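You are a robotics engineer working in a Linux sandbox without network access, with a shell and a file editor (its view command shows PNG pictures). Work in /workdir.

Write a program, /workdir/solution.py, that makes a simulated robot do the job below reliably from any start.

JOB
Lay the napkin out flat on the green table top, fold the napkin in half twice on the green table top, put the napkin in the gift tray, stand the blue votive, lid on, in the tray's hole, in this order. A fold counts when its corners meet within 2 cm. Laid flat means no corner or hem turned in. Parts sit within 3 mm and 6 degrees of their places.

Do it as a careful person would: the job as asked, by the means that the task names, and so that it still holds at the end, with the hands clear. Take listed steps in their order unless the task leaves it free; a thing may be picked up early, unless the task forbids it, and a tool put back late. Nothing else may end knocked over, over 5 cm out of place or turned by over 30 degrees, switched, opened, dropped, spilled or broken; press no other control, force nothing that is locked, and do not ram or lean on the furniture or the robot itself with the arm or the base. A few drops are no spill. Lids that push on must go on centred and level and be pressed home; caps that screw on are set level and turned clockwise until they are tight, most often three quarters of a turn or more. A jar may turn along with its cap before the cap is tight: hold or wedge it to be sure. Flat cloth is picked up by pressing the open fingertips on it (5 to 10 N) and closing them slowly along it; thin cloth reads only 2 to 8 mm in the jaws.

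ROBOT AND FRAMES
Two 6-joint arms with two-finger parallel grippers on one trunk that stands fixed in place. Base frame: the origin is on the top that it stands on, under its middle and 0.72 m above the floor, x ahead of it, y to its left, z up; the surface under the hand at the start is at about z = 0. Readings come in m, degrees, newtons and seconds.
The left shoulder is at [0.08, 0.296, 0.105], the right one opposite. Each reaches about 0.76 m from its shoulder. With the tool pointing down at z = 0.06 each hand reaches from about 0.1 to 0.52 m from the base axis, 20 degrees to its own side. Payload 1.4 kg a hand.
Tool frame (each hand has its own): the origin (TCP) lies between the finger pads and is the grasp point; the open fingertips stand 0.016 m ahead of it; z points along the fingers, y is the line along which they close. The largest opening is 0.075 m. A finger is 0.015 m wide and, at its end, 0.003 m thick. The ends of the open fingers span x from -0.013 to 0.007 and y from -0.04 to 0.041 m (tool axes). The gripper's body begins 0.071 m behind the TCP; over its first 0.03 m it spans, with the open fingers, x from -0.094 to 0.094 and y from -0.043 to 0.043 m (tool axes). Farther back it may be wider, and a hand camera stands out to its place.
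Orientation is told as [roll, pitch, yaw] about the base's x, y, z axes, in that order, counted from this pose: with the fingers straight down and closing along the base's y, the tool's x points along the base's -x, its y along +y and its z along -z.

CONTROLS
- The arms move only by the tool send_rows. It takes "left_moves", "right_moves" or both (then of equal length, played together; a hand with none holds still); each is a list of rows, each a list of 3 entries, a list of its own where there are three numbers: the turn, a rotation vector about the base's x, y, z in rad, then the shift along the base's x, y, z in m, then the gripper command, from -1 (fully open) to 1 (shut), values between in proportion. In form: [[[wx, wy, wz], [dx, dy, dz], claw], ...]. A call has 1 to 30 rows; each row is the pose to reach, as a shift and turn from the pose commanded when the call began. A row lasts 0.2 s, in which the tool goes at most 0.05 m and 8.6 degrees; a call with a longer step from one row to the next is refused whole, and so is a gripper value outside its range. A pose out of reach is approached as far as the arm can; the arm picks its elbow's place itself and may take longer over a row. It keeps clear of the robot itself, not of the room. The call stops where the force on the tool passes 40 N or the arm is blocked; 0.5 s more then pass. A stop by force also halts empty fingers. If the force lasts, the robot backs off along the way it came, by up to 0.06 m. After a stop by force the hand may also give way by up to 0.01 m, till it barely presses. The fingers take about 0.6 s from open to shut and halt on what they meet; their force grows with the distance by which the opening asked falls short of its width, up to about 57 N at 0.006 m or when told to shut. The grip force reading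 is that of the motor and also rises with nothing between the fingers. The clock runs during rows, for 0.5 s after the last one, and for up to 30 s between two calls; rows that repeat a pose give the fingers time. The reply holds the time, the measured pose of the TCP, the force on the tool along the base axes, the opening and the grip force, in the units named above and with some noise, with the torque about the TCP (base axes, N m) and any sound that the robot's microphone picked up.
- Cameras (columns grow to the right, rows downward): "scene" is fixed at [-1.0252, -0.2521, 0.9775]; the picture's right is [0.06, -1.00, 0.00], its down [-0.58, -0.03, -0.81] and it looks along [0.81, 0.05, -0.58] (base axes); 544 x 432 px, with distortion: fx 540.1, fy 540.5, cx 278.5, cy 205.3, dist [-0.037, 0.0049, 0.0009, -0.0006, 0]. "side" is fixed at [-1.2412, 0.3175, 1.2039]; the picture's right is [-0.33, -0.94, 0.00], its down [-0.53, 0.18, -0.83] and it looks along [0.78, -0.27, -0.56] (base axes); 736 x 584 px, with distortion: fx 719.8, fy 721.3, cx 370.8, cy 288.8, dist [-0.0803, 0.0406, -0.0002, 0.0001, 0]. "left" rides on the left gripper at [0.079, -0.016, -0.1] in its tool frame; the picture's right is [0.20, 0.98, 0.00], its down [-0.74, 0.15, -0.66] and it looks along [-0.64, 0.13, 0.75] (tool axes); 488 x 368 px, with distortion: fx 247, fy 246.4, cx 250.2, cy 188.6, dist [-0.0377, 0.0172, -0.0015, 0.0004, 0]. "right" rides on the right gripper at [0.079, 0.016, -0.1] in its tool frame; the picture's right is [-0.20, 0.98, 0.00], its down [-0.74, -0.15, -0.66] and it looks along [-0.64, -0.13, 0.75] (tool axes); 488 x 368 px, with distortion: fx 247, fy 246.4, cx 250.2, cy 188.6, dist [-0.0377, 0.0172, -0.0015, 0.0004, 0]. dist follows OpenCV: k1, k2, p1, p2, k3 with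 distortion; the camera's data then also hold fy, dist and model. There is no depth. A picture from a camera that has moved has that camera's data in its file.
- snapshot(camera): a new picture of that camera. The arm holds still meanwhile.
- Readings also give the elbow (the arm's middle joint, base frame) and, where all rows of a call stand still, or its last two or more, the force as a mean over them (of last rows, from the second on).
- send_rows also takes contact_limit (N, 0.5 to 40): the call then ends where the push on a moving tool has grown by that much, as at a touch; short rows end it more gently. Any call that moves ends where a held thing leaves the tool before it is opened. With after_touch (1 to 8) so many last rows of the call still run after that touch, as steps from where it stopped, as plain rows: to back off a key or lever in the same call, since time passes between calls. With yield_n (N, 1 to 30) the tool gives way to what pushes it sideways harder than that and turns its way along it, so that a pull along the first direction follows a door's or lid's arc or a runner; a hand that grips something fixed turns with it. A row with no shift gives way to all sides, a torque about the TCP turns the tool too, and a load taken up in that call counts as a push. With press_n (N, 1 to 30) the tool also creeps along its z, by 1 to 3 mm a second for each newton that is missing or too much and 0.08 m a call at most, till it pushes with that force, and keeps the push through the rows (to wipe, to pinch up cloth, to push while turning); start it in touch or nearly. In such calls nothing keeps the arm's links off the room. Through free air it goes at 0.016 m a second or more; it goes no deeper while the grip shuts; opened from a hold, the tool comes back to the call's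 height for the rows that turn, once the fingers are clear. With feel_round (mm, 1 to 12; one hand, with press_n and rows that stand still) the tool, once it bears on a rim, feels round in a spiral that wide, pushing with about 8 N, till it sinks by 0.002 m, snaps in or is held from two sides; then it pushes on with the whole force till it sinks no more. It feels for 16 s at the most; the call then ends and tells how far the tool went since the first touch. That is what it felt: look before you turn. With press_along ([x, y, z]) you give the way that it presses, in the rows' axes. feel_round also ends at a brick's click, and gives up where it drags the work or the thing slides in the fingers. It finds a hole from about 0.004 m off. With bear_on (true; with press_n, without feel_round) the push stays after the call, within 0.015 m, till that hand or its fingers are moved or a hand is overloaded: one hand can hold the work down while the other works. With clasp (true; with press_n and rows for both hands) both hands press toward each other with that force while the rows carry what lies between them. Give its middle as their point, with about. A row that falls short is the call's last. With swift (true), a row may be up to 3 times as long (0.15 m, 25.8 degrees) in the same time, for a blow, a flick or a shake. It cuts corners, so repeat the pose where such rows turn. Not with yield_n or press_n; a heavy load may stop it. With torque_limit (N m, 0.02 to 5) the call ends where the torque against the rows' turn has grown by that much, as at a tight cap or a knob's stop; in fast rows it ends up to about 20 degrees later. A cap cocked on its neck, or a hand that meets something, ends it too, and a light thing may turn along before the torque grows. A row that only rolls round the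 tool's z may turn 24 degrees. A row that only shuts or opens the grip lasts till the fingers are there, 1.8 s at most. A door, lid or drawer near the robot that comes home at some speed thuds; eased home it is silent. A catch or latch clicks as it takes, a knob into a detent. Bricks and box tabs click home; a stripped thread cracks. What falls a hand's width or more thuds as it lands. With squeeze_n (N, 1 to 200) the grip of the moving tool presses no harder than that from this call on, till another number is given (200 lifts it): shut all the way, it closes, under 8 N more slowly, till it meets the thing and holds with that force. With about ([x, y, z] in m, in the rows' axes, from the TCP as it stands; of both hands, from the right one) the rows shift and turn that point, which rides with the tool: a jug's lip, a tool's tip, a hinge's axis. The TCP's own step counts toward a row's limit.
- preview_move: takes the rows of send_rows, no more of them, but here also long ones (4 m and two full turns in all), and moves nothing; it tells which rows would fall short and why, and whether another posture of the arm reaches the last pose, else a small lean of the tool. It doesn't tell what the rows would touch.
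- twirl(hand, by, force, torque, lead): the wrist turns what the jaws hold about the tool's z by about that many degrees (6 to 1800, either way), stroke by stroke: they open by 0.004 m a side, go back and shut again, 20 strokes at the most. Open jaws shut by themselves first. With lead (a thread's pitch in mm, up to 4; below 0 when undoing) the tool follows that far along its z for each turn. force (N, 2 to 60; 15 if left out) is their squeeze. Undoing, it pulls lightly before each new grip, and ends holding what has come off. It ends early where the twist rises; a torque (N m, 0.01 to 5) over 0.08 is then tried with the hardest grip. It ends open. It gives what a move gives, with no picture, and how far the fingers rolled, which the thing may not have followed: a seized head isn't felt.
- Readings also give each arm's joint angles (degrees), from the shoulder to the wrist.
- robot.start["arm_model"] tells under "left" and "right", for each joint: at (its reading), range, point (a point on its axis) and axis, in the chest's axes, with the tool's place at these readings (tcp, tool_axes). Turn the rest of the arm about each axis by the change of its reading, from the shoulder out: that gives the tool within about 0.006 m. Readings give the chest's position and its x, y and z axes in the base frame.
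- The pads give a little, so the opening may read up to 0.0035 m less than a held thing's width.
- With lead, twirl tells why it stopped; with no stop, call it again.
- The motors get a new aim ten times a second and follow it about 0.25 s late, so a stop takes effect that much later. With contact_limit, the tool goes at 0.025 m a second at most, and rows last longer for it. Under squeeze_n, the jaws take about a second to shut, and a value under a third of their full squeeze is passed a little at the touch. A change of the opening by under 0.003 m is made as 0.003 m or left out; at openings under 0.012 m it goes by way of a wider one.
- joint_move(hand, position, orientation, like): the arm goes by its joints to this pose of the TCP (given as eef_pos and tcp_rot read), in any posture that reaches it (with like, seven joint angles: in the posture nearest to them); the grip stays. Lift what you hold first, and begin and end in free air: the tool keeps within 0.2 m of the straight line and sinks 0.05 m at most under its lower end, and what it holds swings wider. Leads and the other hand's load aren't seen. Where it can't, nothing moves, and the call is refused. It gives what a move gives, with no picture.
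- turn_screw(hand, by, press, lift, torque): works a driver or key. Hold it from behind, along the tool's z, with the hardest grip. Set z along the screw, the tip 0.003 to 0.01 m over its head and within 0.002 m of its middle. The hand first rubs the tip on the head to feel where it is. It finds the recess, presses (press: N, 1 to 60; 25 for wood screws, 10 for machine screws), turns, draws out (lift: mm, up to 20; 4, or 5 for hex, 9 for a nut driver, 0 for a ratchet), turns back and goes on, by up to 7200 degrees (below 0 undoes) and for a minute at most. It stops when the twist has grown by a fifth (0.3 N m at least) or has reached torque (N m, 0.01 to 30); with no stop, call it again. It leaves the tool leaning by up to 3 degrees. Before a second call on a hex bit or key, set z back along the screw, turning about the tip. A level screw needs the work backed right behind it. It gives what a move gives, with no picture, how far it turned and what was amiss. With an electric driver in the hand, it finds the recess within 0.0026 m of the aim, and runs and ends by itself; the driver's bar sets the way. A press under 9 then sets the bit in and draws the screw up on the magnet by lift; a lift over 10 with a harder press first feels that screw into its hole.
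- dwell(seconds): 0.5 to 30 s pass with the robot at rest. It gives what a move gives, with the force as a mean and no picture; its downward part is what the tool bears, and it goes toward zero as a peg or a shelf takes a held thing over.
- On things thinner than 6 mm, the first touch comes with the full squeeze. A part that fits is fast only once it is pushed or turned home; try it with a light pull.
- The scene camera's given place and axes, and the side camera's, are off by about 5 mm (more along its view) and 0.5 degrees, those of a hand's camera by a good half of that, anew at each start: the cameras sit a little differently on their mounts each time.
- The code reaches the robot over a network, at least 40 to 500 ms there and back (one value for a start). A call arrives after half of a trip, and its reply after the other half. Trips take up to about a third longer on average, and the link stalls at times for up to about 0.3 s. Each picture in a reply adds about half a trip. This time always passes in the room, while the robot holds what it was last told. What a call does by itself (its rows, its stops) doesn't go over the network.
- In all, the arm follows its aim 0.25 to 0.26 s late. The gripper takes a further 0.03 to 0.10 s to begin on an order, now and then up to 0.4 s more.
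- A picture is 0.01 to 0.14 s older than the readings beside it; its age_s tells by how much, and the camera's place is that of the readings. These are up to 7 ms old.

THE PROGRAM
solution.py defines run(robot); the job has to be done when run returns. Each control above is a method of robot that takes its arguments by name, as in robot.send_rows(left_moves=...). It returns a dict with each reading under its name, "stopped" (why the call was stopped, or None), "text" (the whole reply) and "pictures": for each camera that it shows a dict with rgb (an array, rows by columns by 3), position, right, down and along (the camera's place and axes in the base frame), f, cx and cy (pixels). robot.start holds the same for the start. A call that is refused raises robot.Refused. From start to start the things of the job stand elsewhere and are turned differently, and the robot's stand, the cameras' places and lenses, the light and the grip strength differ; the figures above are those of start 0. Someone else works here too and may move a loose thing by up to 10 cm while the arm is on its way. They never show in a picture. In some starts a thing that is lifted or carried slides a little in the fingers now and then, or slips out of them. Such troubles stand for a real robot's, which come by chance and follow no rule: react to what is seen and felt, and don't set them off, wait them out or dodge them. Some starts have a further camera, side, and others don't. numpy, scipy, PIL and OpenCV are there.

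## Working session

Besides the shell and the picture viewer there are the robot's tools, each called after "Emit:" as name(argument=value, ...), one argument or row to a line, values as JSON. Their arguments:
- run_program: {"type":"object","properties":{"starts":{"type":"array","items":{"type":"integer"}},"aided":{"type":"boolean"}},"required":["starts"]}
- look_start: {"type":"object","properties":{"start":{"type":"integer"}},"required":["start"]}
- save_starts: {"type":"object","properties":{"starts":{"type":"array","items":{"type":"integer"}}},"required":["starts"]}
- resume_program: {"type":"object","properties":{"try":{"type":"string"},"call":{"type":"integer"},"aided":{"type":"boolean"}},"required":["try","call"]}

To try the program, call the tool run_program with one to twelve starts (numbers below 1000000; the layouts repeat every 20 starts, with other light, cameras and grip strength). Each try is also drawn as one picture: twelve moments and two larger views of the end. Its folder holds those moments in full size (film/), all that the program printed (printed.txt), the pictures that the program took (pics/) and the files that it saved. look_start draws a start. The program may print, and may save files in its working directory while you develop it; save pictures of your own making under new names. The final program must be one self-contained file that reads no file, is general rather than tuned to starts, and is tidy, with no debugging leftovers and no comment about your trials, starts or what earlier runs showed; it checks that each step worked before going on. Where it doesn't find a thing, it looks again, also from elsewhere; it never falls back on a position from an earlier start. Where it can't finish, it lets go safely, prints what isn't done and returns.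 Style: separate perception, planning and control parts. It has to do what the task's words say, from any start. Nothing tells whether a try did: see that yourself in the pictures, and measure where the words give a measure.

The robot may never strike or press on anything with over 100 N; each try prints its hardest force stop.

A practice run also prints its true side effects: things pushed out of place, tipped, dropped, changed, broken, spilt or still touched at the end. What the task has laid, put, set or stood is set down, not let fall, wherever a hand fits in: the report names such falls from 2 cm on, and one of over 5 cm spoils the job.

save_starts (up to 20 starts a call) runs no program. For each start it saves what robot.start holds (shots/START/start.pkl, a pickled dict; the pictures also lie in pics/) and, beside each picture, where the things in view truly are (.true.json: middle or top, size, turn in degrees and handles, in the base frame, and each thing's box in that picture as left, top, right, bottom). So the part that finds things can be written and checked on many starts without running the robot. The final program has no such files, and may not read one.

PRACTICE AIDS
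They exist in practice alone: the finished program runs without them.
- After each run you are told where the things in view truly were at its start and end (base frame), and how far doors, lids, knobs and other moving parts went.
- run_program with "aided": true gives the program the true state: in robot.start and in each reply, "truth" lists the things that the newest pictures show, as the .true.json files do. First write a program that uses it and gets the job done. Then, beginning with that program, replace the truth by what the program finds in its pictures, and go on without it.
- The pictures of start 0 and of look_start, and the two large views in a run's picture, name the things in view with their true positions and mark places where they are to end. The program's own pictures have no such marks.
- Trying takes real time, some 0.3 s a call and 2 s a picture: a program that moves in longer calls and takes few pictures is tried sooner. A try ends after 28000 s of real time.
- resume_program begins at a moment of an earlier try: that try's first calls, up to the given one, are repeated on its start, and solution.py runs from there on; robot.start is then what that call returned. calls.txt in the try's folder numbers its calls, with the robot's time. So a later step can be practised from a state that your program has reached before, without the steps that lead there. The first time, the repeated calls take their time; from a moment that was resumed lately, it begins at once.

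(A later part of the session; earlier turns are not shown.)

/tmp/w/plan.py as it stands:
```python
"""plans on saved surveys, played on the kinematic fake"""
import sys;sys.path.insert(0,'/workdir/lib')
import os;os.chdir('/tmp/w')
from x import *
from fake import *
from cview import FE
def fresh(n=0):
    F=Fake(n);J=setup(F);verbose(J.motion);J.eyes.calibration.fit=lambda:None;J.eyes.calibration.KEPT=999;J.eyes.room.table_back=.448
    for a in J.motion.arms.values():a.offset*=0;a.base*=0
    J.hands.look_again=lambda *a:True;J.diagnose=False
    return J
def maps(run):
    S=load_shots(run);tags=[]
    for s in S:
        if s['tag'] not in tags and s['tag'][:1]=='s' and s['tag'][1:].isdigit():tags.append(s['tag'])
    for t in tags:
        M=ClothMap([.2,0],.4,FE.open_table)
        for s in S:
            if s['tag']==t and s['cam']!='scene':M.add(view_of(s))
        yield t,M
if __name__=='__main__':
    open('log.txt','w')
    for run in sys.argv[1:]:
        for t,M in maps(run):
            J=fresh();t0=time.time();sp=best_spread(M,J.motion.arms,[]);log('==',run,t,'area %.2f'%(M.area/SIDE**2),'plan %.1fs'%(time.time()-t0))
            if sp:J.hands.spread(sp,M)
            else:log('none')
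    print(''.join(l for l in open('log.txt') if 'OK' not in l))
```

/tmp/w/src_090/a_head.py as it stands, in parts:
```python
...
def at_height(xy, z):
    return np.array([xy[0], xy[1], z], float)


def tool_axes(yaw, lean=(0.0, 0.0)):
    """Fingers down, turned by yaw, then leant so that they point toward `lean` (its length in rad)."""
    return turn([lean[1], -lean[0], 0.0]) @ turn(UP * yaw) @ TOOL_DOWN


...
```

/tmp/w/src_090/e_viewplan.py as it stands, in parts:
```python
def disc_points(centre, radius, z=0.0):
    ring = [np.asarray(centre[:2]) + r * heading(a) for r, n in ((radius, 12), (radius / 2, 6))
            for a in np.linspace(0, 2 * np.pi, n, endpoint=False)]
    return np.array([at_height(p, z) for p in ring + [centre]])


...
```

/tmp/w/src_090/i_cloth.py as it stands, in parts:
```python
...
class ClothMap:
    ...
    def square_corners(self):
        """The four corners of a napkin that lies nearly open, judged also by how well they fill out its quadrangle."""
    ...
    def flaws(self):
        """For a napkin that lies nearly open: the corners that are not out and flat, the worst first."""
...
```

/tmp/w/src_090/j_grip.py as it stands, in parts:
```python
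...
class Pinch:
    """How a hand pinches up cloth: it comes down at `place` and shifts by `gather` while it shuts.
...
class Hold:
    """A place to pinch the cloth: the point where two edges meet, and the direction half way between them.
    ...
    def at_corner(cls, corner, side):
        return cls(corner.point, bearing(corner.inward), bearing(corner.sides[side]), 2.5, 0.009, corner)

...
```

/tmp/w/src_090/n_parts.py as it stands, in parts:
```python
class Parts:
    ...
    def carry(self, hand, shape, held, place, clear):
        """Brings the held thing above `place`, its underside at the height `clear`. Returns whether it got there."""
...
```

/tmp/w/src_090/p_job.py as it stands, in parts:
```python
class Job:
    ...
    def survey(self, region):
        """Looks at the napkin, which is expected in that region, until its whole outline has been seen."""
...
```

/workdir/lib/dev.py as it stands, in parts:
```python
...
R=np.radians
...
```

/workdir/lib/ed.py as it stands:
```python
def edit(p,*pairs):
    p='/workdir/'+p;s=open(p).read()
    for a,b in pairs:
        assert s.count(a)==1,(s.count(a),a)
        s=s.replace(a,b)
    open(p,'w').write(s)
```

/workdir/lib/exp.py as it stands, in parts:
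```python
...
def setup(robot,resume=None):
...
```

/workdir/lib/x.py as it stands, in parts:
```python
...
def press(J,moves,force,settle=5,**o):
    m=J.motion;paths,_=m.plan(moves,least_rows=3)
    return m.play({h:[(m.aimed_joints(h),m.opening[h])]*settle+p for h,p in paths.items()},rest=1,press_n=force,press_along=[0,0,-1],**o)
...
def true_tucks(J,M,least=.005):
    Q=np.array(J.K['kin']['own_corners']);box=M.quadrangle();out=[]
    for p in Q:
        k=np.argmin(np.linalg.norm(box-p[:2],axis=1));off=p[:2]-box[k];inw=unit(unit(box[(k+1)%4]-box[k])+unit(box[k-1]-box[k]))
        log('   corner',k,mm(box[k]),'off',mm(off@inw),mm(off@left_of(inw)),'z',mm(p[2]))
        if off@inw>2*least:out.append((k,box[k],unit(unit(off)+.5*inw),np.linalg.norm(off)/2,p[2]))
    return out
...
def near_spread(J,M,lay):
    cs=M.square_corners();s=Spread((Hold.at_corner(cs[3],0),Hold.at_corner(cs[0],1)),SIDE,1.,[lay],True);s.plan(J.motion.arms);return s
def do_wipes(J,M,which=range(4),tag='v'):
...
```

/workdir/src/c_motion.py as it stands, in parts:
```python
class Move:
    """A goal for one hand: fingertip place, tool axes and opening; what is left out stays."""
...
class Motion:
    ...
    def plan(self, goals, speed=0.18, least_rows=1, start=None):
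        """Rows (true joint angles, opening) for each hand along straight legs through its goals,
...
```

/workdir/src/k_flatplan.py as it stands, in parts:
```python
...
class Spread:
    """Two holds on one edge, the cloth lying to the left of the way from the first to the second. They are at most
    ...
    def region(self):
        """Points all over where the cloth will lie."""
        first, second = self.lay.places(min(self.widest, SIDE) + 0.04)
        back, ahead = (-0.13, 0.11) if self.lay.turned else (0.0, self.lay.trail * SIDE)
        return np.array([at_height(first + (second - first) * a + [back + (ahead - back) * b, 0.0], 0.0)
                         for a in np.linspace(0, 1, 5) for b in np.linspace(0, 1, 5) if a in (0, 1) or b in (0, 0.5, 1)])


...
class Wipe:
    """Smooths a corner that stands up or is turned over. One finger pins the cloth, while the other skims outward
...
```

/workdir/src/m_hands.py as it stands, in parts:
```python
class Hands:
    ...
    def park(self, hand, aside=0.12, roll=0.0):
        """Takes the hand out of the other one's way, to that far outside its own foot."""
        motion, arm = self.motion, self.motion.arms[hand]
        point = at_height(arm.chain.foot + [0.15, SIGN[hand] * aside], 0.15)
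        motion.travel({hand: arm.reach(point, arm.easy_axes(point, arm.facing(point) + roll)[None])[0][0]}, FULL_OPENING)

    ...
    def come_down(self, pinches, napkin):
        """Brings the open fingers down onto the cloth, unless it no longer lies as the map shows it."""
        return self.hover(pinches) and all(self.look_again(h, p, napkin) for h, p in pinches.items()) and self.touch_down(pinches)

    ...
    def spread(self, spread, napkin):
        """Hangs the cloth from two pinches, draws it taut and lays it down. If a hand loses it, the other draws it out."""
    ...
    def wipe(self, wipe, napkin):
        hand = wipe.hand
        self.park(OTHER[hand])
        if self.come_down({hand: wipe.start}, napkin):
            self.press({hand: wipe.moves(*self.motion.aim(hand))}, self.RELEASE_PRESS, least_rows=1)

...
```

```bash
cd /workdir && cat lib/exp.py | sed -n 1,102p; cat >> lib/x.py <<'E'
def shift_by(J,h,start,shift,yaw,opening=.07):
    m,H=J.motion,J.hands;p=Pinch(np.array(start),tool_axes(yaw),opening)
    if H.come_down({h:p},None):H.press({h:Move(m.aim(h)[0]+at_height(shift,0))},H.RELEASE_PRESS,speed=.07)
E
cat > solution.py <<'E'
import sys; sys.path.insert(0,'/workdir/lib')
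from x import *
def run(robot):
    J=setup(robot,resume='083_start130');m=J.motion;J.diagnose=False;H=J.hands
    shift_by(J,Rr,[.2,-.112],[.012,-.045],R(90))
    M=J.survey(disc_points([.22,0],.2));true_tucks(J,M)
    s=near_spread(J,M,TURNED_LAY);H.spread(s,M);M=J.survey(s.region());true_tucks(J,M)
    if do_wipes(J,M,(0,3)):M=J.survey(s.region());true_tucks(J,M)
    s=near_spread(J,M,NEAR_LAY);H.spread(s,M);M=J.survey(s.region());true_tucks(J,M)
    if do_wipes(J,M):M=J.survey(s.region());true_tucks(J,M)
E
cat > /tmp/w/plan4.py <<'E'
import sys;sys.path.insert(0,'/tmp/w')
from plan import *
open('log.txt','w')
for t,M in maps('088_start130'):
    J=fresh();shift_by(J,Rr,[.2,-.112],[.012,-.045],R(90))
    cs=M.square_corners()
    for c in cs:c.point=c.point+[.012,-.045]
    s=Spread((Hold.at_corner(cs[3],0),Hold.at_corner(cs[0],1)),SIDE,1.,[TURNED_LAY],True);s.plan(J.motion.arms);print(s.carry.cost)
    print(J.hands.spread(s,M),J.clock())
    for f in M.flaws():w=Wipe(f,J.motion.arms);print(w.cost);np.isfinite(w.cost) and J.hands.wipe(w,None);print(J.clock())
    break
print(''.join(l for l in open('log.txt') if 'down' not in l))
E
python3 /tmp/w/plan4.py 2>&1 | cut -c1-200 | tail -40
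```

```text
"""development wrappers: logging of every step"""
from dev import *
import dev
L,Rr=HANDS
class Spy:
    def __init__(s,rb): s.rb=rb;s.start=rb.start;s.Refused=rb.Refused;s.n=0
    def __getattr__(s,k):
        f=getattr(s.rb,k)
        def g(**o):
            r=f(**o);s.n+=1
            st=r.get('stopped');short=[l for l in r.get('text','').split('\n') if 'short' in l or 'keep' in l or 'sound' in l.lower()]
            if (st and 'contact_limit' not in o) or short: log('   !',k,r.get('clock'),(st or '')[:160],[x[:200] for x in short])
            return r
        return g
def wrapm(obj,name,after,before=None):
    f=getattr(obj,name)
    def g(*a,**k):
        if before:before(*a,**k)
        r=f(*a,**k)
        if after:after(r,*a,**k)
        return r
    setattr(obj,name,g)
def mm(x):return (1000*np.asarray(x)).round().astype(int).tolist()
def spread_of(P): return round(1000*cdist(P[:,:2],P[:,:2]).max())
def fold_gaps(P):
    d=np.linalg.norm(P[:,:2]-np.roll(P,-1,0)[:,:2],axis=1);return mm(d[::2] if d[::2].sum()<d[1::2].sum() else d[1::2])
def setup(robot,resume=None):
    st=robot.start;spy=Spy(robot);m=Motion(spy,MODEL)
    if st['clock']>0:
        K=pickle.load(open(f'/workdir/runs/{resume}/calib.pkl','rb'))
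        for h in HANDS:
            o=m.reply[h+'_opening'];m.opening[h]=0 if o<.012 else o
        e=DevEyes.__new__(DevEyes);e.motion=m;e.shots=[];e.tag='';e.truth=st.get('truth');e.tints,room,e.calibration=K
        e.cameras=e.calibration.cameras;e.room=Room(room.table_back,[a.chain.foot for a in m.arms.values()])
        for h,a in e.calibration.arms.items():m.arms[h].offset,m.arms[h].base,m.arms[h].room=a.offset,a.base,e.room
        e.calibration.arms=m.arms
    else: e=DevEyes(m,st)
    J=Job(m,e);H=J.hands;P=J.parts;n=[0];clock=lambda:f"t{m.reply['clock']:.0f} #{spy.n}";K={};J.K=K;J.clock=clock
    def tr(r,c):
        for t in e.truth or []:
            if 'centre' in t:K[t['name'][-3:]]=t
    wrapm(e,'picture',tr)
    def pre(*a,**k): e.tag=f's{n[0]}';n[0]+=1
    def sv(M,*a,**k):
        pickle.dump((e.tints,e.room,e.calibration),open('calib.pkl','wb'));T=K.get('kin');cs=M.corners();out=[]
        for c in cs:
            t='-'
            if T:
                Q=np.array(T['own_corners']);G=c.eye+(Q-c.eye)*((c.eye[2]-.001)/(c.eye[2]-Q[:,2:]));d=np.linalg.norm(G[:,:2]-c.point,axis=1)
                if d.min()<.012:t=int(d.argmin())
            if c.score>.2 or t!='-':out.append(f"{c.score:.2f}{'W' if c.hem else 'O'}{c.hemmed_side}:{t}")
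        box=M.quadrangle()
        log('SURVEY',e.tag,clock(),'views',len(M.views),'area %.2f'%(M.area/SIDE**2),mm(np.linalg.norm(box-np.roll(box,-1,0),axis=1)),T and T['lies_open'],*out)
        if T:Q=np.array(T['own_corners']);log('    true',mm(Q),mm(np.linalg.norm(Q-np.roll(Q,-1,0),axis=1)),spread_of(Q))
        e.tag='close'
    wrapm(J,'survey',sv,pre)
    def pl(r,ps,*a):
        for h,p in ps.items():log('   pinch',h[0],clock(),mm(p.place),'lean %.0f yaw %.0f'%(np.degrees(np.arcsin(p.axes[2,0])),np.degrees(yaw_of(p.axes))),'tip',mm(m.tip(h)[0]),m.reply[h+'_opening'],'tilt',tilt(h),'OK' if r else 'FAIL')
    wrapm(H,'pinch',lambda r,ps,*a,**k:pl(r,ps))
    def tilt(h):return round(float(np.degrees(np.arcsin(m.tip(h)[1][2,1]))),1)
    def td(r,ps):
        for h,p in ps.items():log('   down',h[0],'miss',(1000*(m.tip(h)[0]-tip_over(p.place,.006,p.axes))).round(1).tolist(),'lead',mm(m.aim(h)[0]-tip_over(p.place,.006,p.axes))[:2],'tilt',tilt(h))
    wrapm(H,'touch_down',td)
    def la0(h,p,*a):p.was=p.place.copy()
    wrapm(H,'look_again',lambda r,h,p,*a:(r or log('   moved',h),p.stripes is None or log('   snap',h[0],(1000*(p.place-p.was)).round(1))),la0);wrapm(H,'hover',lambda r,ps:r or log('   no hover'))
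    def sp(s,*a):
        log('SPREAD',''.join('C' if x.corner else 'p' for x in s.holds),'promise %.2f whole %d trail %.0f cost %.2f'%(s.promise,s.whole,s.lay.trail,s.carry.cost),
            [mm(x.point) for x in s.holds],'askew',[round(np.degrees(wrap(yaw_of(s.carry.take[h].axes)+np.pi/2-x.line,np.pi))) for h,x in zip(s.lay.hands,s.holds)])
    wrapm(H,'spread',lambda r,*a:r or log(' spread FAILED',clock()),sp)
    def top(r,stages,**k):
        if k.get('rest')==5 and J.diagnose:
            e.tag='hang'+str(n[0]-1);e.picture('scene');e.tag='close';T=K.get('kin');T and log('   hang',mm(T['own_corners']),'gap',mm(H.gap()),m.reply['left_opening'],m.reply['right_opening'])
    J.diagnose=True;wrapm(H,'through',top)
    def pr(r,moves,force,**k):
        for h in moves:
            if 'squeeze_n' in k and not H.holds_cloth(h):
                log('   EMPTY',h,'tilt',tilt(h),mm(m.tip(h)[0]),m.reply[h+'_opening'],m.reply[h+'_force'])
                if J.diagnose:e.tag='empty';e.picture(h);e.tag='close'
    wrapm(H,'press',pr)
    wrapm(H,'streak',lambda r,*a:log(' streak done',r,clock()),lambda h,*a:log('STREAK',h))
    wrapm(H,'fold',lambda r,*a:log(' fold done',r,clock()),lambda *a:log('FOLD',clock()))
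    wrapm(H,'deliver',lambda r,*a:log(' deliver done',r,clock()),lambda *a:log('DELIVER',clock()))
    wrapm(H,'through',lambda r,st,**k:r or 'contact_limit' in k or log('   through failed',m.reply['left_opening'],m.reply['right_opening'],mm(m.tip(L)[0]),mm(m.tip(Rr)[0])))
    def gl(r,goals,*a,**k):
        if r and 'contact_limit' not in k:log('   go:',r[:60],{h[0]:mm(m.aim(h)[0]) for h in goals})
        if k.get('contact_limit')==7:log('   stretch',bool(r),mm(m.tip(L)[0]-m.tip(Rr)[0]),m.reply['left_force'],m.reply['right_force'])
    wrapm(m,'go',gl);wrapm(m,'travel',lambda r,h,*a,**k:r and log('   travel:',list(h),r[:60]))
    def st(tag,r=None):log('  ',tag,clock(),r,'tip',mm(m.tip(Rr)[0]),m.reply['right_opening'],*[f"{k} {mm(K[k]['centre'])} {K[k]['tilt']}" for k in('lid','dle') if k in K])
    wrapm(P,'search',lambda r,name,*a:st('found '+name,mm(r[0].place)),lambda name,*a:setattr(e,'tag','find'+name[0]))
    wrapm(P,'take',lambda r,*a:st('took',r and mm(r.place)),lambda *a:setattr(e,'tag','take'))
    wrapm(P,'carry',lambda r,*a:r or st('carry failed'))
    wrapm(P,'lower',lambda r,*a:st('lowered',(mm(r[0].place),None if r[1] is None else mm(r[1]))),lambda *a:setattr(e,'tag','lower'))
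    wrapm(P,'seat',lambda r,h,held,place,*a:st('seated',(r,mm(P.height(h,held)-place[2]))),lambda *a:setattr(e,'tag','seat'))
    wrapm(P,'set_back',lambda r,*a:st('set back'))
    def dn(r,count):
        T=K.get('kin');Q=T and np.array(T['own_corners'])
        log('DONE',count,clock(),*([T['lies_open'],'gaps',fold_gaps(Q),'spread',spread_of(Q),mm(Q)] if T else []))
    wrapm(J,'done',dn)
    def pit(r,*a):
        T=K.get('kin');log(' in tray',r,clock(),*([spread_of(np.array(T['own_corners'])),mm(T['own_corners'])] if T else []))
    wrapm(J,'put_in_tray',pit)
    return J
0.2196854870087553
True t34 #13
0.33279183248613514
t48 #18
1.1270254292144042
t59 #23
SPREAD CC promise 1.00 whole 1 trail 1 cost 0.22 [[78, 146], [62, -158]] askew [0, 0]
   pinch l t18 #8 [84, 117] lean 0 yaw -5 tip [83, 107, 6] 0.0015 tilt -0.0 OK
   pinch r t18 #8 [76, -132] lean 8 yaw -5 tip [73, -122, 7] 0.0015 tilt 0.0 OK
   stretch True [-6, 246, 0] [-1.3, 0.4, -1.0] [-1.3, 0.4, -1.5]
```

Emit:
resume_program(
  try="083_start130",
  call=59,
  aided=true,
)

```text
start 130: the program crashed; ended at 166 s after 7 calls; force stops 0; side effects: none; picture: runs/091_start130/film.png
truly, at the start (base frame, m): napkin middle [0.195, 0.004, 0.019], its own corners [[0.145, 0.088, 0.001], [0.235, 0.068, 0.005], [0.209, -0.069, 0.042], [0.214, 0.065, 0.035]], 23% lying open; green table top top [0.199, -0.32, 0.0], turned 90.0 degrees; gift tray top [0.21, -0.707, 0.005], turned 90.0 degrees; votive candle middle [0.0, -0.494, 0.027], turned -99.0 degrees; votive lid middle [0.037, -0.628, 0.015], turned 66.0 degrees; gift tray middle [0.21, -0.67, 0.014], turned -90.0 degrees; door lever middle [0.472, 0.561, 0.301], turned to -0.0 degrees (shut 0.0, open 40.0)
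truly, at the end (base frame, m): napkin middle [0.202, 0.012, 0.002], its own corners [[0.07, 0.193, 0.006], [0.076, -0.101, 0.001], [0.323, -0.167, 0.008], [0.373, 0.134, 0.001]], 93% lying open; green table top top [0.199, -0.32, 0.0], turned 90.0 degrees; gift tray top [0.21, -0.707, 0.005], turned 90.0 degrees; votive candle middle [0.0, -0.494, 0.027], turned -99.0 degrees; votive lid middle [0.037, -0.628, 0.015], turned 66.0 degrees
truly, parts that move: door lever turns from 0 (shut) to 40 (open) degrees: -0 at the start, -0 to -0 on the way, -0 at the end
Traceback (most recent call last):
  File "solution.py", line 7, in run
    s=near_spread(J,M,TURNED_LAY);H.spread(s,M);M=J.survey(s.region());true_tucks(J,M)
                                  ~~~~~~~~^^^^^
  File "/workdir/lib/exp.py", line 18, in g
    if before:before(*a,**k)
              ~~~~~~^^^^^^^^
  File "/workdir/lib/exp.py", line 67, in sp
    log('SPREAD',''.join('C' if x.corner else 'p' for x in s.holds),'promise %.2f whole %d trail %.0f cost %.2f'%(s.promise,s.whole,s.lay.trail,s.carry.cost),
                                                                                                                                    ^^^^^^^^^^^
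AttributeError: 'NoneType' object has no attribute 'trail'
```

```bash
cd /workdir && cat runs/091_start130/log.txt | cut -c1-220; python3 lib/sv.py 091 130 2 1.2
```

```text
   ! send_rows 152.8  ['right hand out of reach, approached as far as the arm can: row 18 (row 18: the arm would meet the other arm; short by 0.009 m and 8.0 degrees)']
   ! send_rows 157.0  ['right hand out of reach, approached as far as the arm can: row 17 (row 17: the arm would meet the other arm; short by 0.012 m and 4.0 degrees)']
   travel: ['right'] fell short
   no hover
SURVEY s0 t165 #7 views 3 area 0.98 [297, 312, 312, 311] 0.93 0.90O1:2 0.73W1:0 0.51W0:3
    true [[70, 193, 6], [76, -101, 1], [323, -167, 8], [373, 134, 1]] [294, 256, 305, 309] 440
   corner 3 [63, 195] off 6 4 z 6
   corner 0 [38, -115] off 39 -11 z 1
   corner 1 [329, -173] off 9 2 z 8
   corner 2 [369, 136] off -2 4 z 1
```

View /workdir/view/a.png

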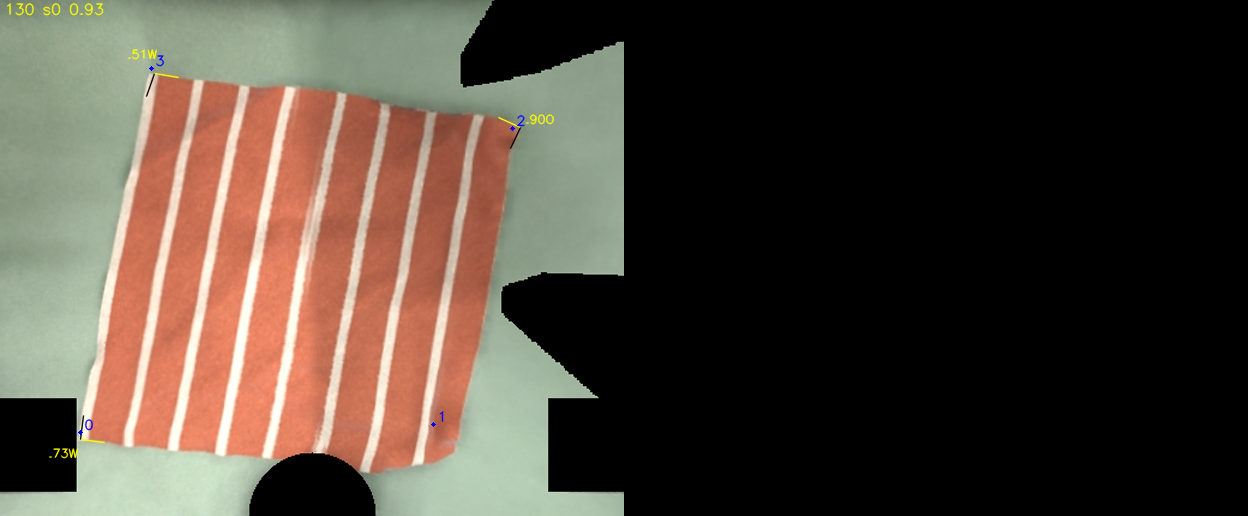

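```bash
cd /workdir && python3 - <<'E'
import sys;sys.path.insert(0,'lib')
from ed import edit
edit('lib/x.py',("m,H=J.motion,J.hands;p=Pinch(np.array(start),tool_axes(yaw),opening)","m,H=J.motion,J.hands;p=Pinch(np.array(start),tool_axes(yaw),opening);H.park(OTHER[h])"))
E
```

```text
(no output)
```

Emit:
resume_program(
  try="083_start130",
  call=59,
  aided=true,
)

```text
start 130: the program ran to its end; ended at 273 s after 55 calls; force stops 0; side effects: none; picture: runs/092_start130/film.png
truly, at the start (base frame, m): napkin middle [0.195, 0.004, 0.019], its own corners [[0.145, 0.088, 0.001], [0.235, 0.068, 0.005], [0.209, -0.069, 0.042], [0.214, 0.065, 0.035]], 23% lying open; green table top top [0.199, -0.32, 0.0], turned 90.0 degrees; gift tray top [0.21, -0.707, 0.005], turned 90.0 degrees; votive candle middle [0.0, -0.494, 0.027], turned -99.0 degrees; votive lid middle [0.037, -0.628, 0.015], turned 66.0 degrees; gift tray middle [0.21, -0.67, 0.014], turned -90.0 degrees; door lever middle [0.472, 0.561, 0.301], turned to -0.0 degrees (shut 0.0, open 40.0)
truly, at the end (base frame, m): napkin middle [0.219, -0.014, 0.003], its own corners [[0.38, 0.139, 0.005], [0.35, -0.154, 0.025], [0.08, -0.172, 0.007], [0.065, 0.138, 0.003]], 92% lying open; gift tray top [0.21, -0.707, 0.005], turned 90.0 degrees; votive candle middle [0.0, -0.494, 0.027], turned -99.0 degrees; votive lid middle [0.037, -0.628, 0.015], turned 66.0 degrees
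truly, parts that move: door lever turns from 0 (shut) to 40 (open) degrees: -0 at the start, -0 to -0 on the way, -0 at the end
```

```bash
cd /workdir && grep -v '   down' runs/092_start130/log.txt | cut -c1-200; python3 lib/sv.py 092 130 3 1.0
```

```text
SURVEY s0 t173 #11 views 3 area 0.99 [300, 318, 307, 306] 0.94 0.93O1:2 0.68W0:3 0.60O1:0
    true [[57, 145, 6], [84, -144, 1], [338, -191, 8], [361, 118, 1]] [290, 258, 310, 305] 438
   corner 3 [51, 144] off 3 5 z 6
   corner 0 [46, -162] off 41 -11 z 1
   corner 1 [343, -200] off 10 -2 z 8
   corner 2 [357, 118] off -3 3 z 1
SPREAD CC promise 1.00 whole 1 trail 1 cost 0.37 [[50, 143], [57, -157]] askew [0, 0]
   pinch l t184 #17 [66, 119] lean 0 yaw 2 tip [63, 112, 4] 0.0016 tilt 0.9 OK
   pinch r t184 #17 [75, -136] lean 8 yaw -1 tip [66, -131, 6] 0.0066 tilt -0.5 OK
   stretch False [-4, 247, 0] [0.2, -1.7, 1.5] [0.4, 1.2, -2.3]
SURVEY s1 t208 #27 views 3 area 0.57 [149, 301, 245, 426] 0.54 0.92W1:3 0.61W1:0 0.50O0:- 0.45W0:-
    true [[198, 164, 1], [214, -128, 1], [140, -150, 1], [82, 83, 5]] [292, 77, 240, 142] 319
   corner 2 [273, 136] off 45 -66 z 1
   corner 1 [280, -165] off 75 12 z 1
   corner 0 [134, -194] off 40 19 z 1
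   corner 3 [45, 223] off 131 -63 z 5
WIPE 3 [45, 223] -20 cost inf
SPREAD CC promise 1.00 whole 1 trail 1 cost 1.12 [[77, 86], [129, -187]] askew [15, 0]
   pinch l t222 #33 [99, 61] lean 16 yaw 29 tip [90, 45, 4] 0.0018 tilt 0.2 OK
   pinch r t222 #33 [133, -160] lean 8 yaw 12 tip [122, -155, 4] 0.0016 tilt -0.4 OK
   stretch True [10, 205, -3] [-0.3, -0.9, -2.1] [-0.6, 0.4, -2.8]
SURVEY s2 t246 #43 views 3 area 0.96 [293, 304, 321, 302] 0.91 0.68W1:3 0.42W0:0 0.41O0:2 0.34O0:-
    true [[380, 138, 5], [324, -146, 28], [79, -172, 7], [65, 138, 3]] [290, 247, 310, 315] 432
   corner 2 [378, 143] off 2 5 z 5
   corner 1 [356, -159] off 32 14 z 28
   corner 0 [64, -162] off 4 -18 z 7
   corner 3 [57, 140] off 7 4 z 3
WIPE 1 [356, -159] 15 cost 2.1
  TRUTH v t263 #50 0.92 [[380, 139, 5], [365, -161, 9], [80, -172, 7], [65, 138, 3]] [300, 285, 310, 315] tips [209, 422, 148] [345, -124, 6]
SURVEY s3 t273 #55 views 3 area 0.97 [302, 302, 317, 302] 0.92 0.77W1:3 0.61W0:0 0.47O0:2 0.19O1:1
    true [[380, 139, 5], [350, -154, 25], [80, -172, 7], [65, 138, 3]] [295, 271, 310, 315] 432
   corner 2 [376, 143] off 0 5 z 5
   corner 1 [364, -159] off 14 6 z 25
   corner 0 [62, -163] off 6 -19 z 7
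   corner 3 [59, 139] off 5 3 z 3
```

View /workdir/view/a.png

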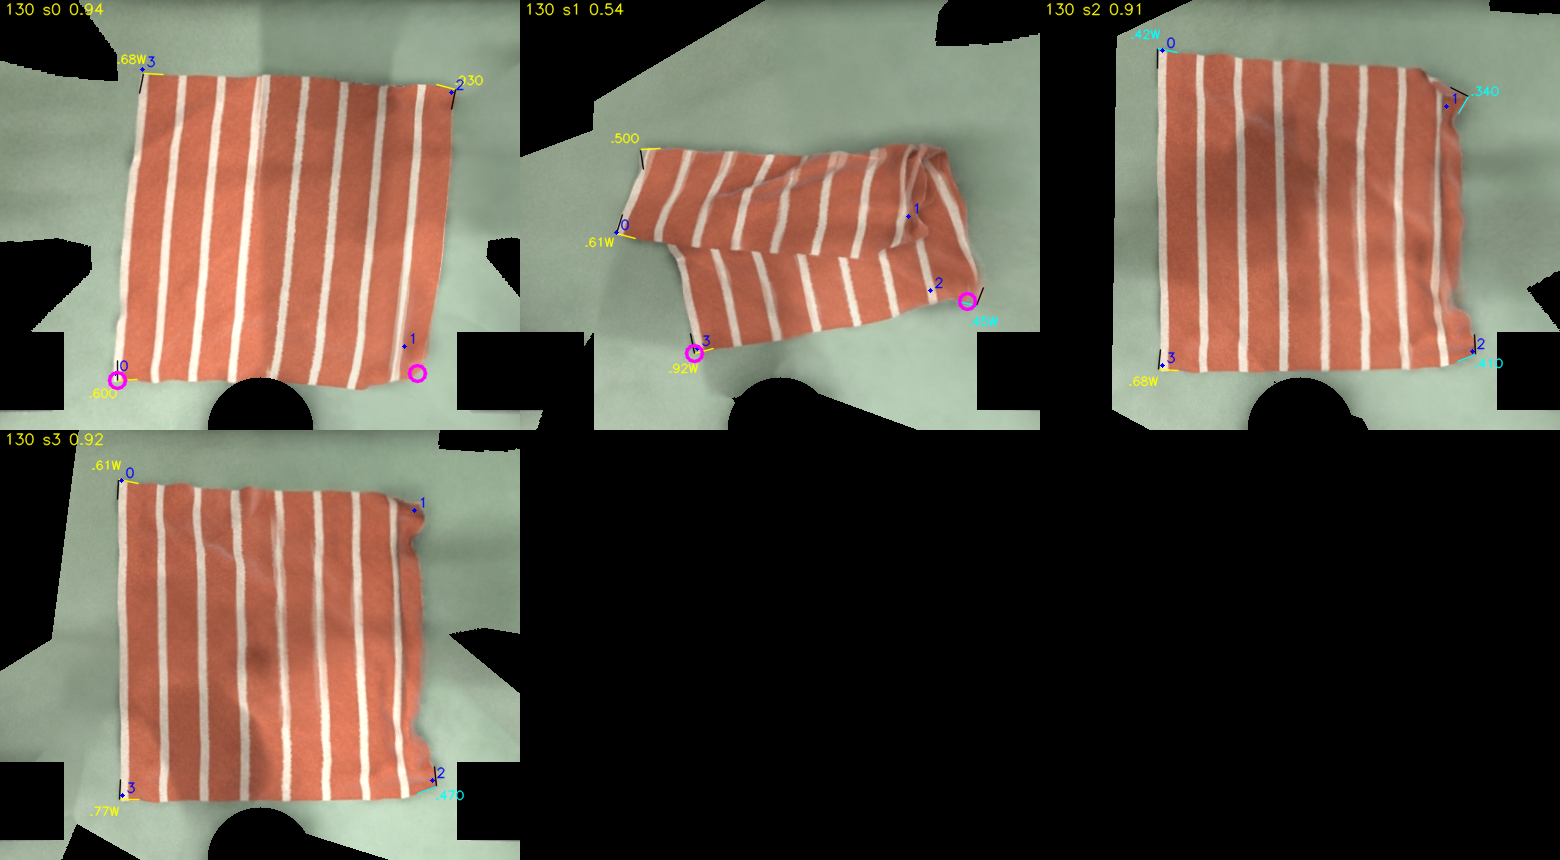

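```bash
cd /workdir; cat /tmp/w/rounds.py; cat /tmp/w/driver87.py; python3 /tmp/w/rounds.py '08[37]_' | cut -c1-170 | head -150
```

```text
import sys,re,glob,numpy as np,itertools
def resid(Q):
    S=.308;best=None
    sq=np.array([[0,0],[S,0],[S,S],[0,S]])
    out=[]
    for flip in(1,-1):
        A=sq*[1,flip]
        for drop in range(4):
            i=[k for k in range(4) if k!=drop];a=A[i]-A[i].mean(0);b=Q[i,:2]-Q[i,:2].mean(0)
            th=np.angle(np.sum((b[:,0]+1j*b[:,1])*np.conj(a[:,0]+1j*a[:,1])));R=np.array([[np.cos(th),-np.sin(th)],[np.sin(th),np.cos(th)]])
            F=(A-A[i].mean(0))@R.T+Q[i,:2].mean(0);r=np.linalg.norm(F-Q[:,:2],axis=1);out.append((r[i].sum(),r))
    return min(out,key=lambda o:o[0])[1]
for d in sorted(glob.glob('/workdir/runs/0[78]*')):
    if not re.search(sys.argv[1],d):continue
    try:t=open(d+'/log.txt').read().split('DONE 1')[0]
    except:continue
    o=[]
    for l in t.split('\n'):
        w=l.split()
        if l.startswith('SURVEY'):m=re.search(r'\] (\d\.\d+)',l);a=float(m[1]) if m else 0
        elif l.startswith('    true'):
            Q=np.array(eval(re.search(r'\[\[.*?\]\]',l)[0]))/1000
            o.append('%.2f'%a if a<.88 else '[%.2f %s]'%(a,' '.join('%d%s'%(1000*r,'^' if z>.0085 else '') for r,z in zip(resid(Q),Q[:,2]))))
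        elif l.startswith('SPREAD'):o.append(w[1]+('+' if 'trail 1' in l else '-')+'%.0f'%float((re.search(r'cost ([\d.]+)',l) or [0,0])[1]))
        elif l.startswith(' spread FAIL'):o.append('X')
    print(d[-12:].replace('_start',':'),' '.join(o[1:]))
import sys; sys.path.insert(0,'/workdir/lib')
from x import *
import traceback
LIMIT=290
def run(robot):
    J=setup(robot);J.diagnose=False;m=J.motion
    def late(*a,**k):
        if m.reply['clock']>LIMIT:raise Unfinished('time')
    wrapm(J,'spread_out',None,late);wrapm(J.hands,'fold',None,late);fails=[0]
    def stuck(r,*a,**k):
        fails[0]=fails[0]+1 if r else 0
        if fails[0]>4:raise Unfinished('stuck')
    wrapm(m,'travel',stuck)
    def lay_out(M):
        tried=[]
        while True:
            if M.squarish and M.area>.8*SIDE**2:
                Q=np.array(J.K['kin']['own_corners']);n=0
                for i,p in enumerate(Q):
                    if p[2]>.0085:
                        box=M.quadrangle();k=np.argmin(np.linalg.norm(box-p[:2],axis=1));inw=unit(unit(box[(k+1)%4]-box[k])+unit(box[k-1]-box[k]))
                        w=Wipe(Flaw(box[k],inw,max((p[:2]-box[k])@inw,0)*.8),m.arms);log('WIPE',i,mm(p),mm(box[k]),'cost %.1f'%w.cost)
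                        if w.cost<6:J.hands.wipe(w,None);n+=1
                if n:M=J.survey(disc_points(M.points[:,:2].mean(0),.2))
            if M.lies_neat(0):J.done(1);return M
            M,tried=J.spread_out(M,tried)
    J.lay_out=lay_out
    try: J.do()
    except Unfinished as e: log('UNFINISHED',e)
    except Exception: log(traceback.format_exc())
    fails[0]=-9;log('END',J.steps_done,J.clock())
083:126 pp-2 0.46 CC+1 0.82 CC+5 0.69 CC+1 0.83 CC+3 0.82 CC+3 [0.89 7 49 10 16] CC+4 0.87 CC+2 [0.89 8 50 8 16]
083:127 pp-2 0.51 pC+2 0.79 CC+0 0.83 CC+1 0.80 CC+3 0.83 CC+0 0.86 CC+2 0.83 CC-5 [0.89 14 63 5 9]
083:128 pp-2 0.32 pC+4 0.62 CC+7 X 0.62 CC+6
083:129 pp-2 0.31 pC+2 0.40 pp-2
083:130 pp-2 0.37 Cp+1 0.86 CC+2 [0.93 2 59 2 2] CC+2 [0.95 3 40 4 2] CC+4 [0.95 2 40 3 1] CC+0 [0.97 5 27 4 4] CC+3 0.77 CC+4 0.70 CC+2 0.71
083:131 pp-2 0.34 pC+2
083:132 pp-2 0.39 CC+2 0.80 CC+4 0.86 CC+2 0.79 CC+4 [0.94 3 8^ 5^ 50] CC+9 X 0.76 CC+2 X 0.76 CC+0 0.68 CC+0 X 0.68 CC+2 0.80
083:133 pp-2 X 0.21 pp-2 0.29 pp-4 0.38 pC+3 0.62 CC+3 [0.89 2 3 19^ 3] CC+4 [0.93 2 7 0 2]
083:134 pp-2 0.33 Cp+2 0.80 CC+6 [0.91 17 60 8 24^] CC+4 [0.95 10^ 48 7 18^] CC+7 [0.93 9 38 6 15^] CC+2 X [0.93 9 38 6 15^] CC+3 [0.89 12^ 52 5 17^] CC+4 X [0.88 8^ 78^ 
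083:135 pp-3 0.37 CC+1 0.84 CC+5 X 0.84 CC-4 [0.96 2^ 3 2 10]
083:136 pp-2 0.32 pp-3 0.38 pC+1 0.75 Cp+3 0.79 CC+7 X 0.84 CC+8 [0.90 41 8 4 11] CC+1 0.86 CC+4 [0.92 5^ 22 5 10]
083:137 pp-2 0.30 Cp+2 0.63 CC+1 [0.93 4 3 2 26^] CC+5 [0.94 2 5 3 14^]
087:140 pp-3 0.33 CC+1 0.36 pC-3 0.71 CC+3 [0.91 3 45 3 0] CC+0 [0.94 2 8 3 2]
087:141 pp-2 0.30 pp-3 0.51 CC+0 [0.96 3 1 22 2]
087:142 pp-2 0.34 Cp+2 0.82 0.87 CC+1 [0.93 8 17 9 44] CC+2 X [0.93 8 17 9 44] CC+7 0.79 CC+0 0.76
087:143 pp-2 0.41 CC+0 [0.96 4 1 4 31] CC+3 [0.96 4 2 4 11]
087:144 pp-2 0.38 pC+1 0.53 CC+1 0.86 CC+5 0.82 CC+5 0.75 CC+4 0.86 CC+4 [0.88 7 4 3 53]
087:145 pp-2 0.45 CC+2 0.68 pC+6 0.75 CC+3 0.76 CC+2 0.75 CC+1 0.85 0.86 CC+2 0.82
087:146 pp-2 0.36 Cp+2 0.81 CC+2 0.83 CC+3 0.80 CC+3 0.78 0.85 CC+5 X 0.85 0.85
087:147 pp-2 0.60 CC+0 0.86 CC+3 0.86 pC+5 X 0.59 pC-7 0.82 0.82 pC+1 0.84 0.86
087:148 pp-2 0.35 pp-3 0.69 CC+0 [0.94 1 14 1 2] CC+4 X
087:149 pp-2 0.26 pp-4 0.37 pC+2 0.70 Cp-8 0.87 [0.88 7^ 4 11 52] CC+3 0.86 CC+0 [0.92 5 3 5 60^] [0.93 4 2 14 6]
087:150 pp-2 0.43 CC+1 0.80 0.81 CC+4 0.87 [0.90 7 39 10 16] CC+2 0.79 CC+4 X 0.70
087:151 pp-2 0.32 pp-3 0.43 Cp+3 [0.90 0^ 1 1 38^] [0.90 0^ 1 0 25^] CC+3 [0.88 2^ 5 20 7^] [0.92 2 2 3 14^] CC+2 0.87 0.87
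```

```bash
cd /workdir && python3 lib/sv.py 083 126,127,132 7 0.55 1 7; cat lib/sv.py | head -50
```

```text
"""sv.py RUNPREFIX starts [cols] [scale] [first last]: sheet of the surveys as mosaics, with the holds chosen"""
import sys,re;sys.path.insert(0,'/workdir/lib')
from cview import *
def mosaic(M):
    num=0;den=0
    for v in M.views:
        d=cv2.distanceTransform(v.seen.astype(np.uint8),cv2.DIST_L2,3)
        w=(np.minimum(d,25)/25)**3*(v.view.place[2]/np.linalg.norm(v.points-v.view.place,axis=-1))**4
        im=v.layer(v.view.rgb).astype(np.float32);t=v.table
        im=im*(150/np.median(im[t].mean(-1))) if t.sum()>100 else im
        num=num+im*w[...,None];den=den+w
    return np.clip(num/np.maximum(den,1e-9)[...,None],0,255).astype(np.uint8)
def draw_map(M,T=None,holds=(),sc=.8,box=[.0,.43,-.26,.26],corners=None):
    g=M.views[0];im=cv2.resize(mosaic(M),None,fx=sc,fy=sc,interpolation=cv2.INTER_AREA if sc<1 else cv2.INTER_CUBIC)
    im=np.ascontiguousarray(im.transpose(1,0,2)[::-1,::-1]);N=im.shape[0]
    def px(p): q=(np.asarray(p[:2])-g.origin)/g.CELL*sc;return (int(N-1-q[1]),int(N-1-q[0]))
    for c in M.corners() if corners is None else corners:
        if c.score<.2:continue
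        col=(255,255,0) if c.score>.5 else (0,255,255)
        for k,s in enumerate(c.sides): cv2.line(im,px(c.point),px(c.point+s*.02),(0,0,0) if k==c.hemmed_side else col,1,cv2.LINE_AA)
        cv2.putText(im,f"{c.score:.2f}{'W' if c.hem else 'O'}"[1:],tuple(np.add(px(c.point-c.inward*.018),[-16,4]).tolist()),0,.4,col,1,cv2.LINE_AA)
    if T:
        for k,p in enumerate(T['own_corners']):
            q=px(p);cv2.circle(im,q,2,(0,0,255),-1);cv2.putText(im,f'{k}',(q[0]+4,q[1]-3),0,.45,(0,0,255),1,cv2.LINE_AA)
    for p in holds:cv2.circle(im,px(p),8,(255,0,255),2,cv2.LINE_AA)
    a,b=px([box[1],box[3]]),px([box[0],box[2]]);return im[max(a[1],0):b[1],max(a[0],0):b[0]]
def surveys(run):
    S=load_shots(run);tags=[]
    for s in S:
        if s['tag'] not in tags and re.fullmatch(r's\d+',s['tag']):tags.append(s['tag'])
    for t in tags:
        ss=[s for s in S if s['tag']==t and s['cam']!='scene'];M=ClothMap([.2,0],.36,FE.open_table)
        for s in ss:M.add(view_of(s))
        yield t,M,ss
if __name__=='__main__':
    run=sys.argv[1];ims=[];lab=[];a=sys.argv[3:];cols=int(a[0]) if a else 4;sc=float(a[1]) if len(a)>1 else .8
    for n in sys.argv[2].split(','):
        txt=open(f'/workdir/runs/{run}_start{n}/log.txt').read().split('SURVEY ')[1:];H={}
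        for b in txt:
            m=re.search(r'(?:SPREAD|HOLDS).*?(\[\[.*?\]\])',b);H[b.split()[0]]=np.array(eval(m[1]))/1000 if m else ()
        for t,M,ss in surveys(f'{run}_start{n}'):
            if len(a)>3 and not int(a[2])<=int(t[1:])<=int(a[3]):continue
            T=truth_of(ss[-1]);ims.append(draw_map(M,T,H.get(t,()),sc));lab.append(f"{n} {t} {T['lies_open'] if T else ''}")
    sheet(ims,'/workdir/view/a.png',cols,lab)
```

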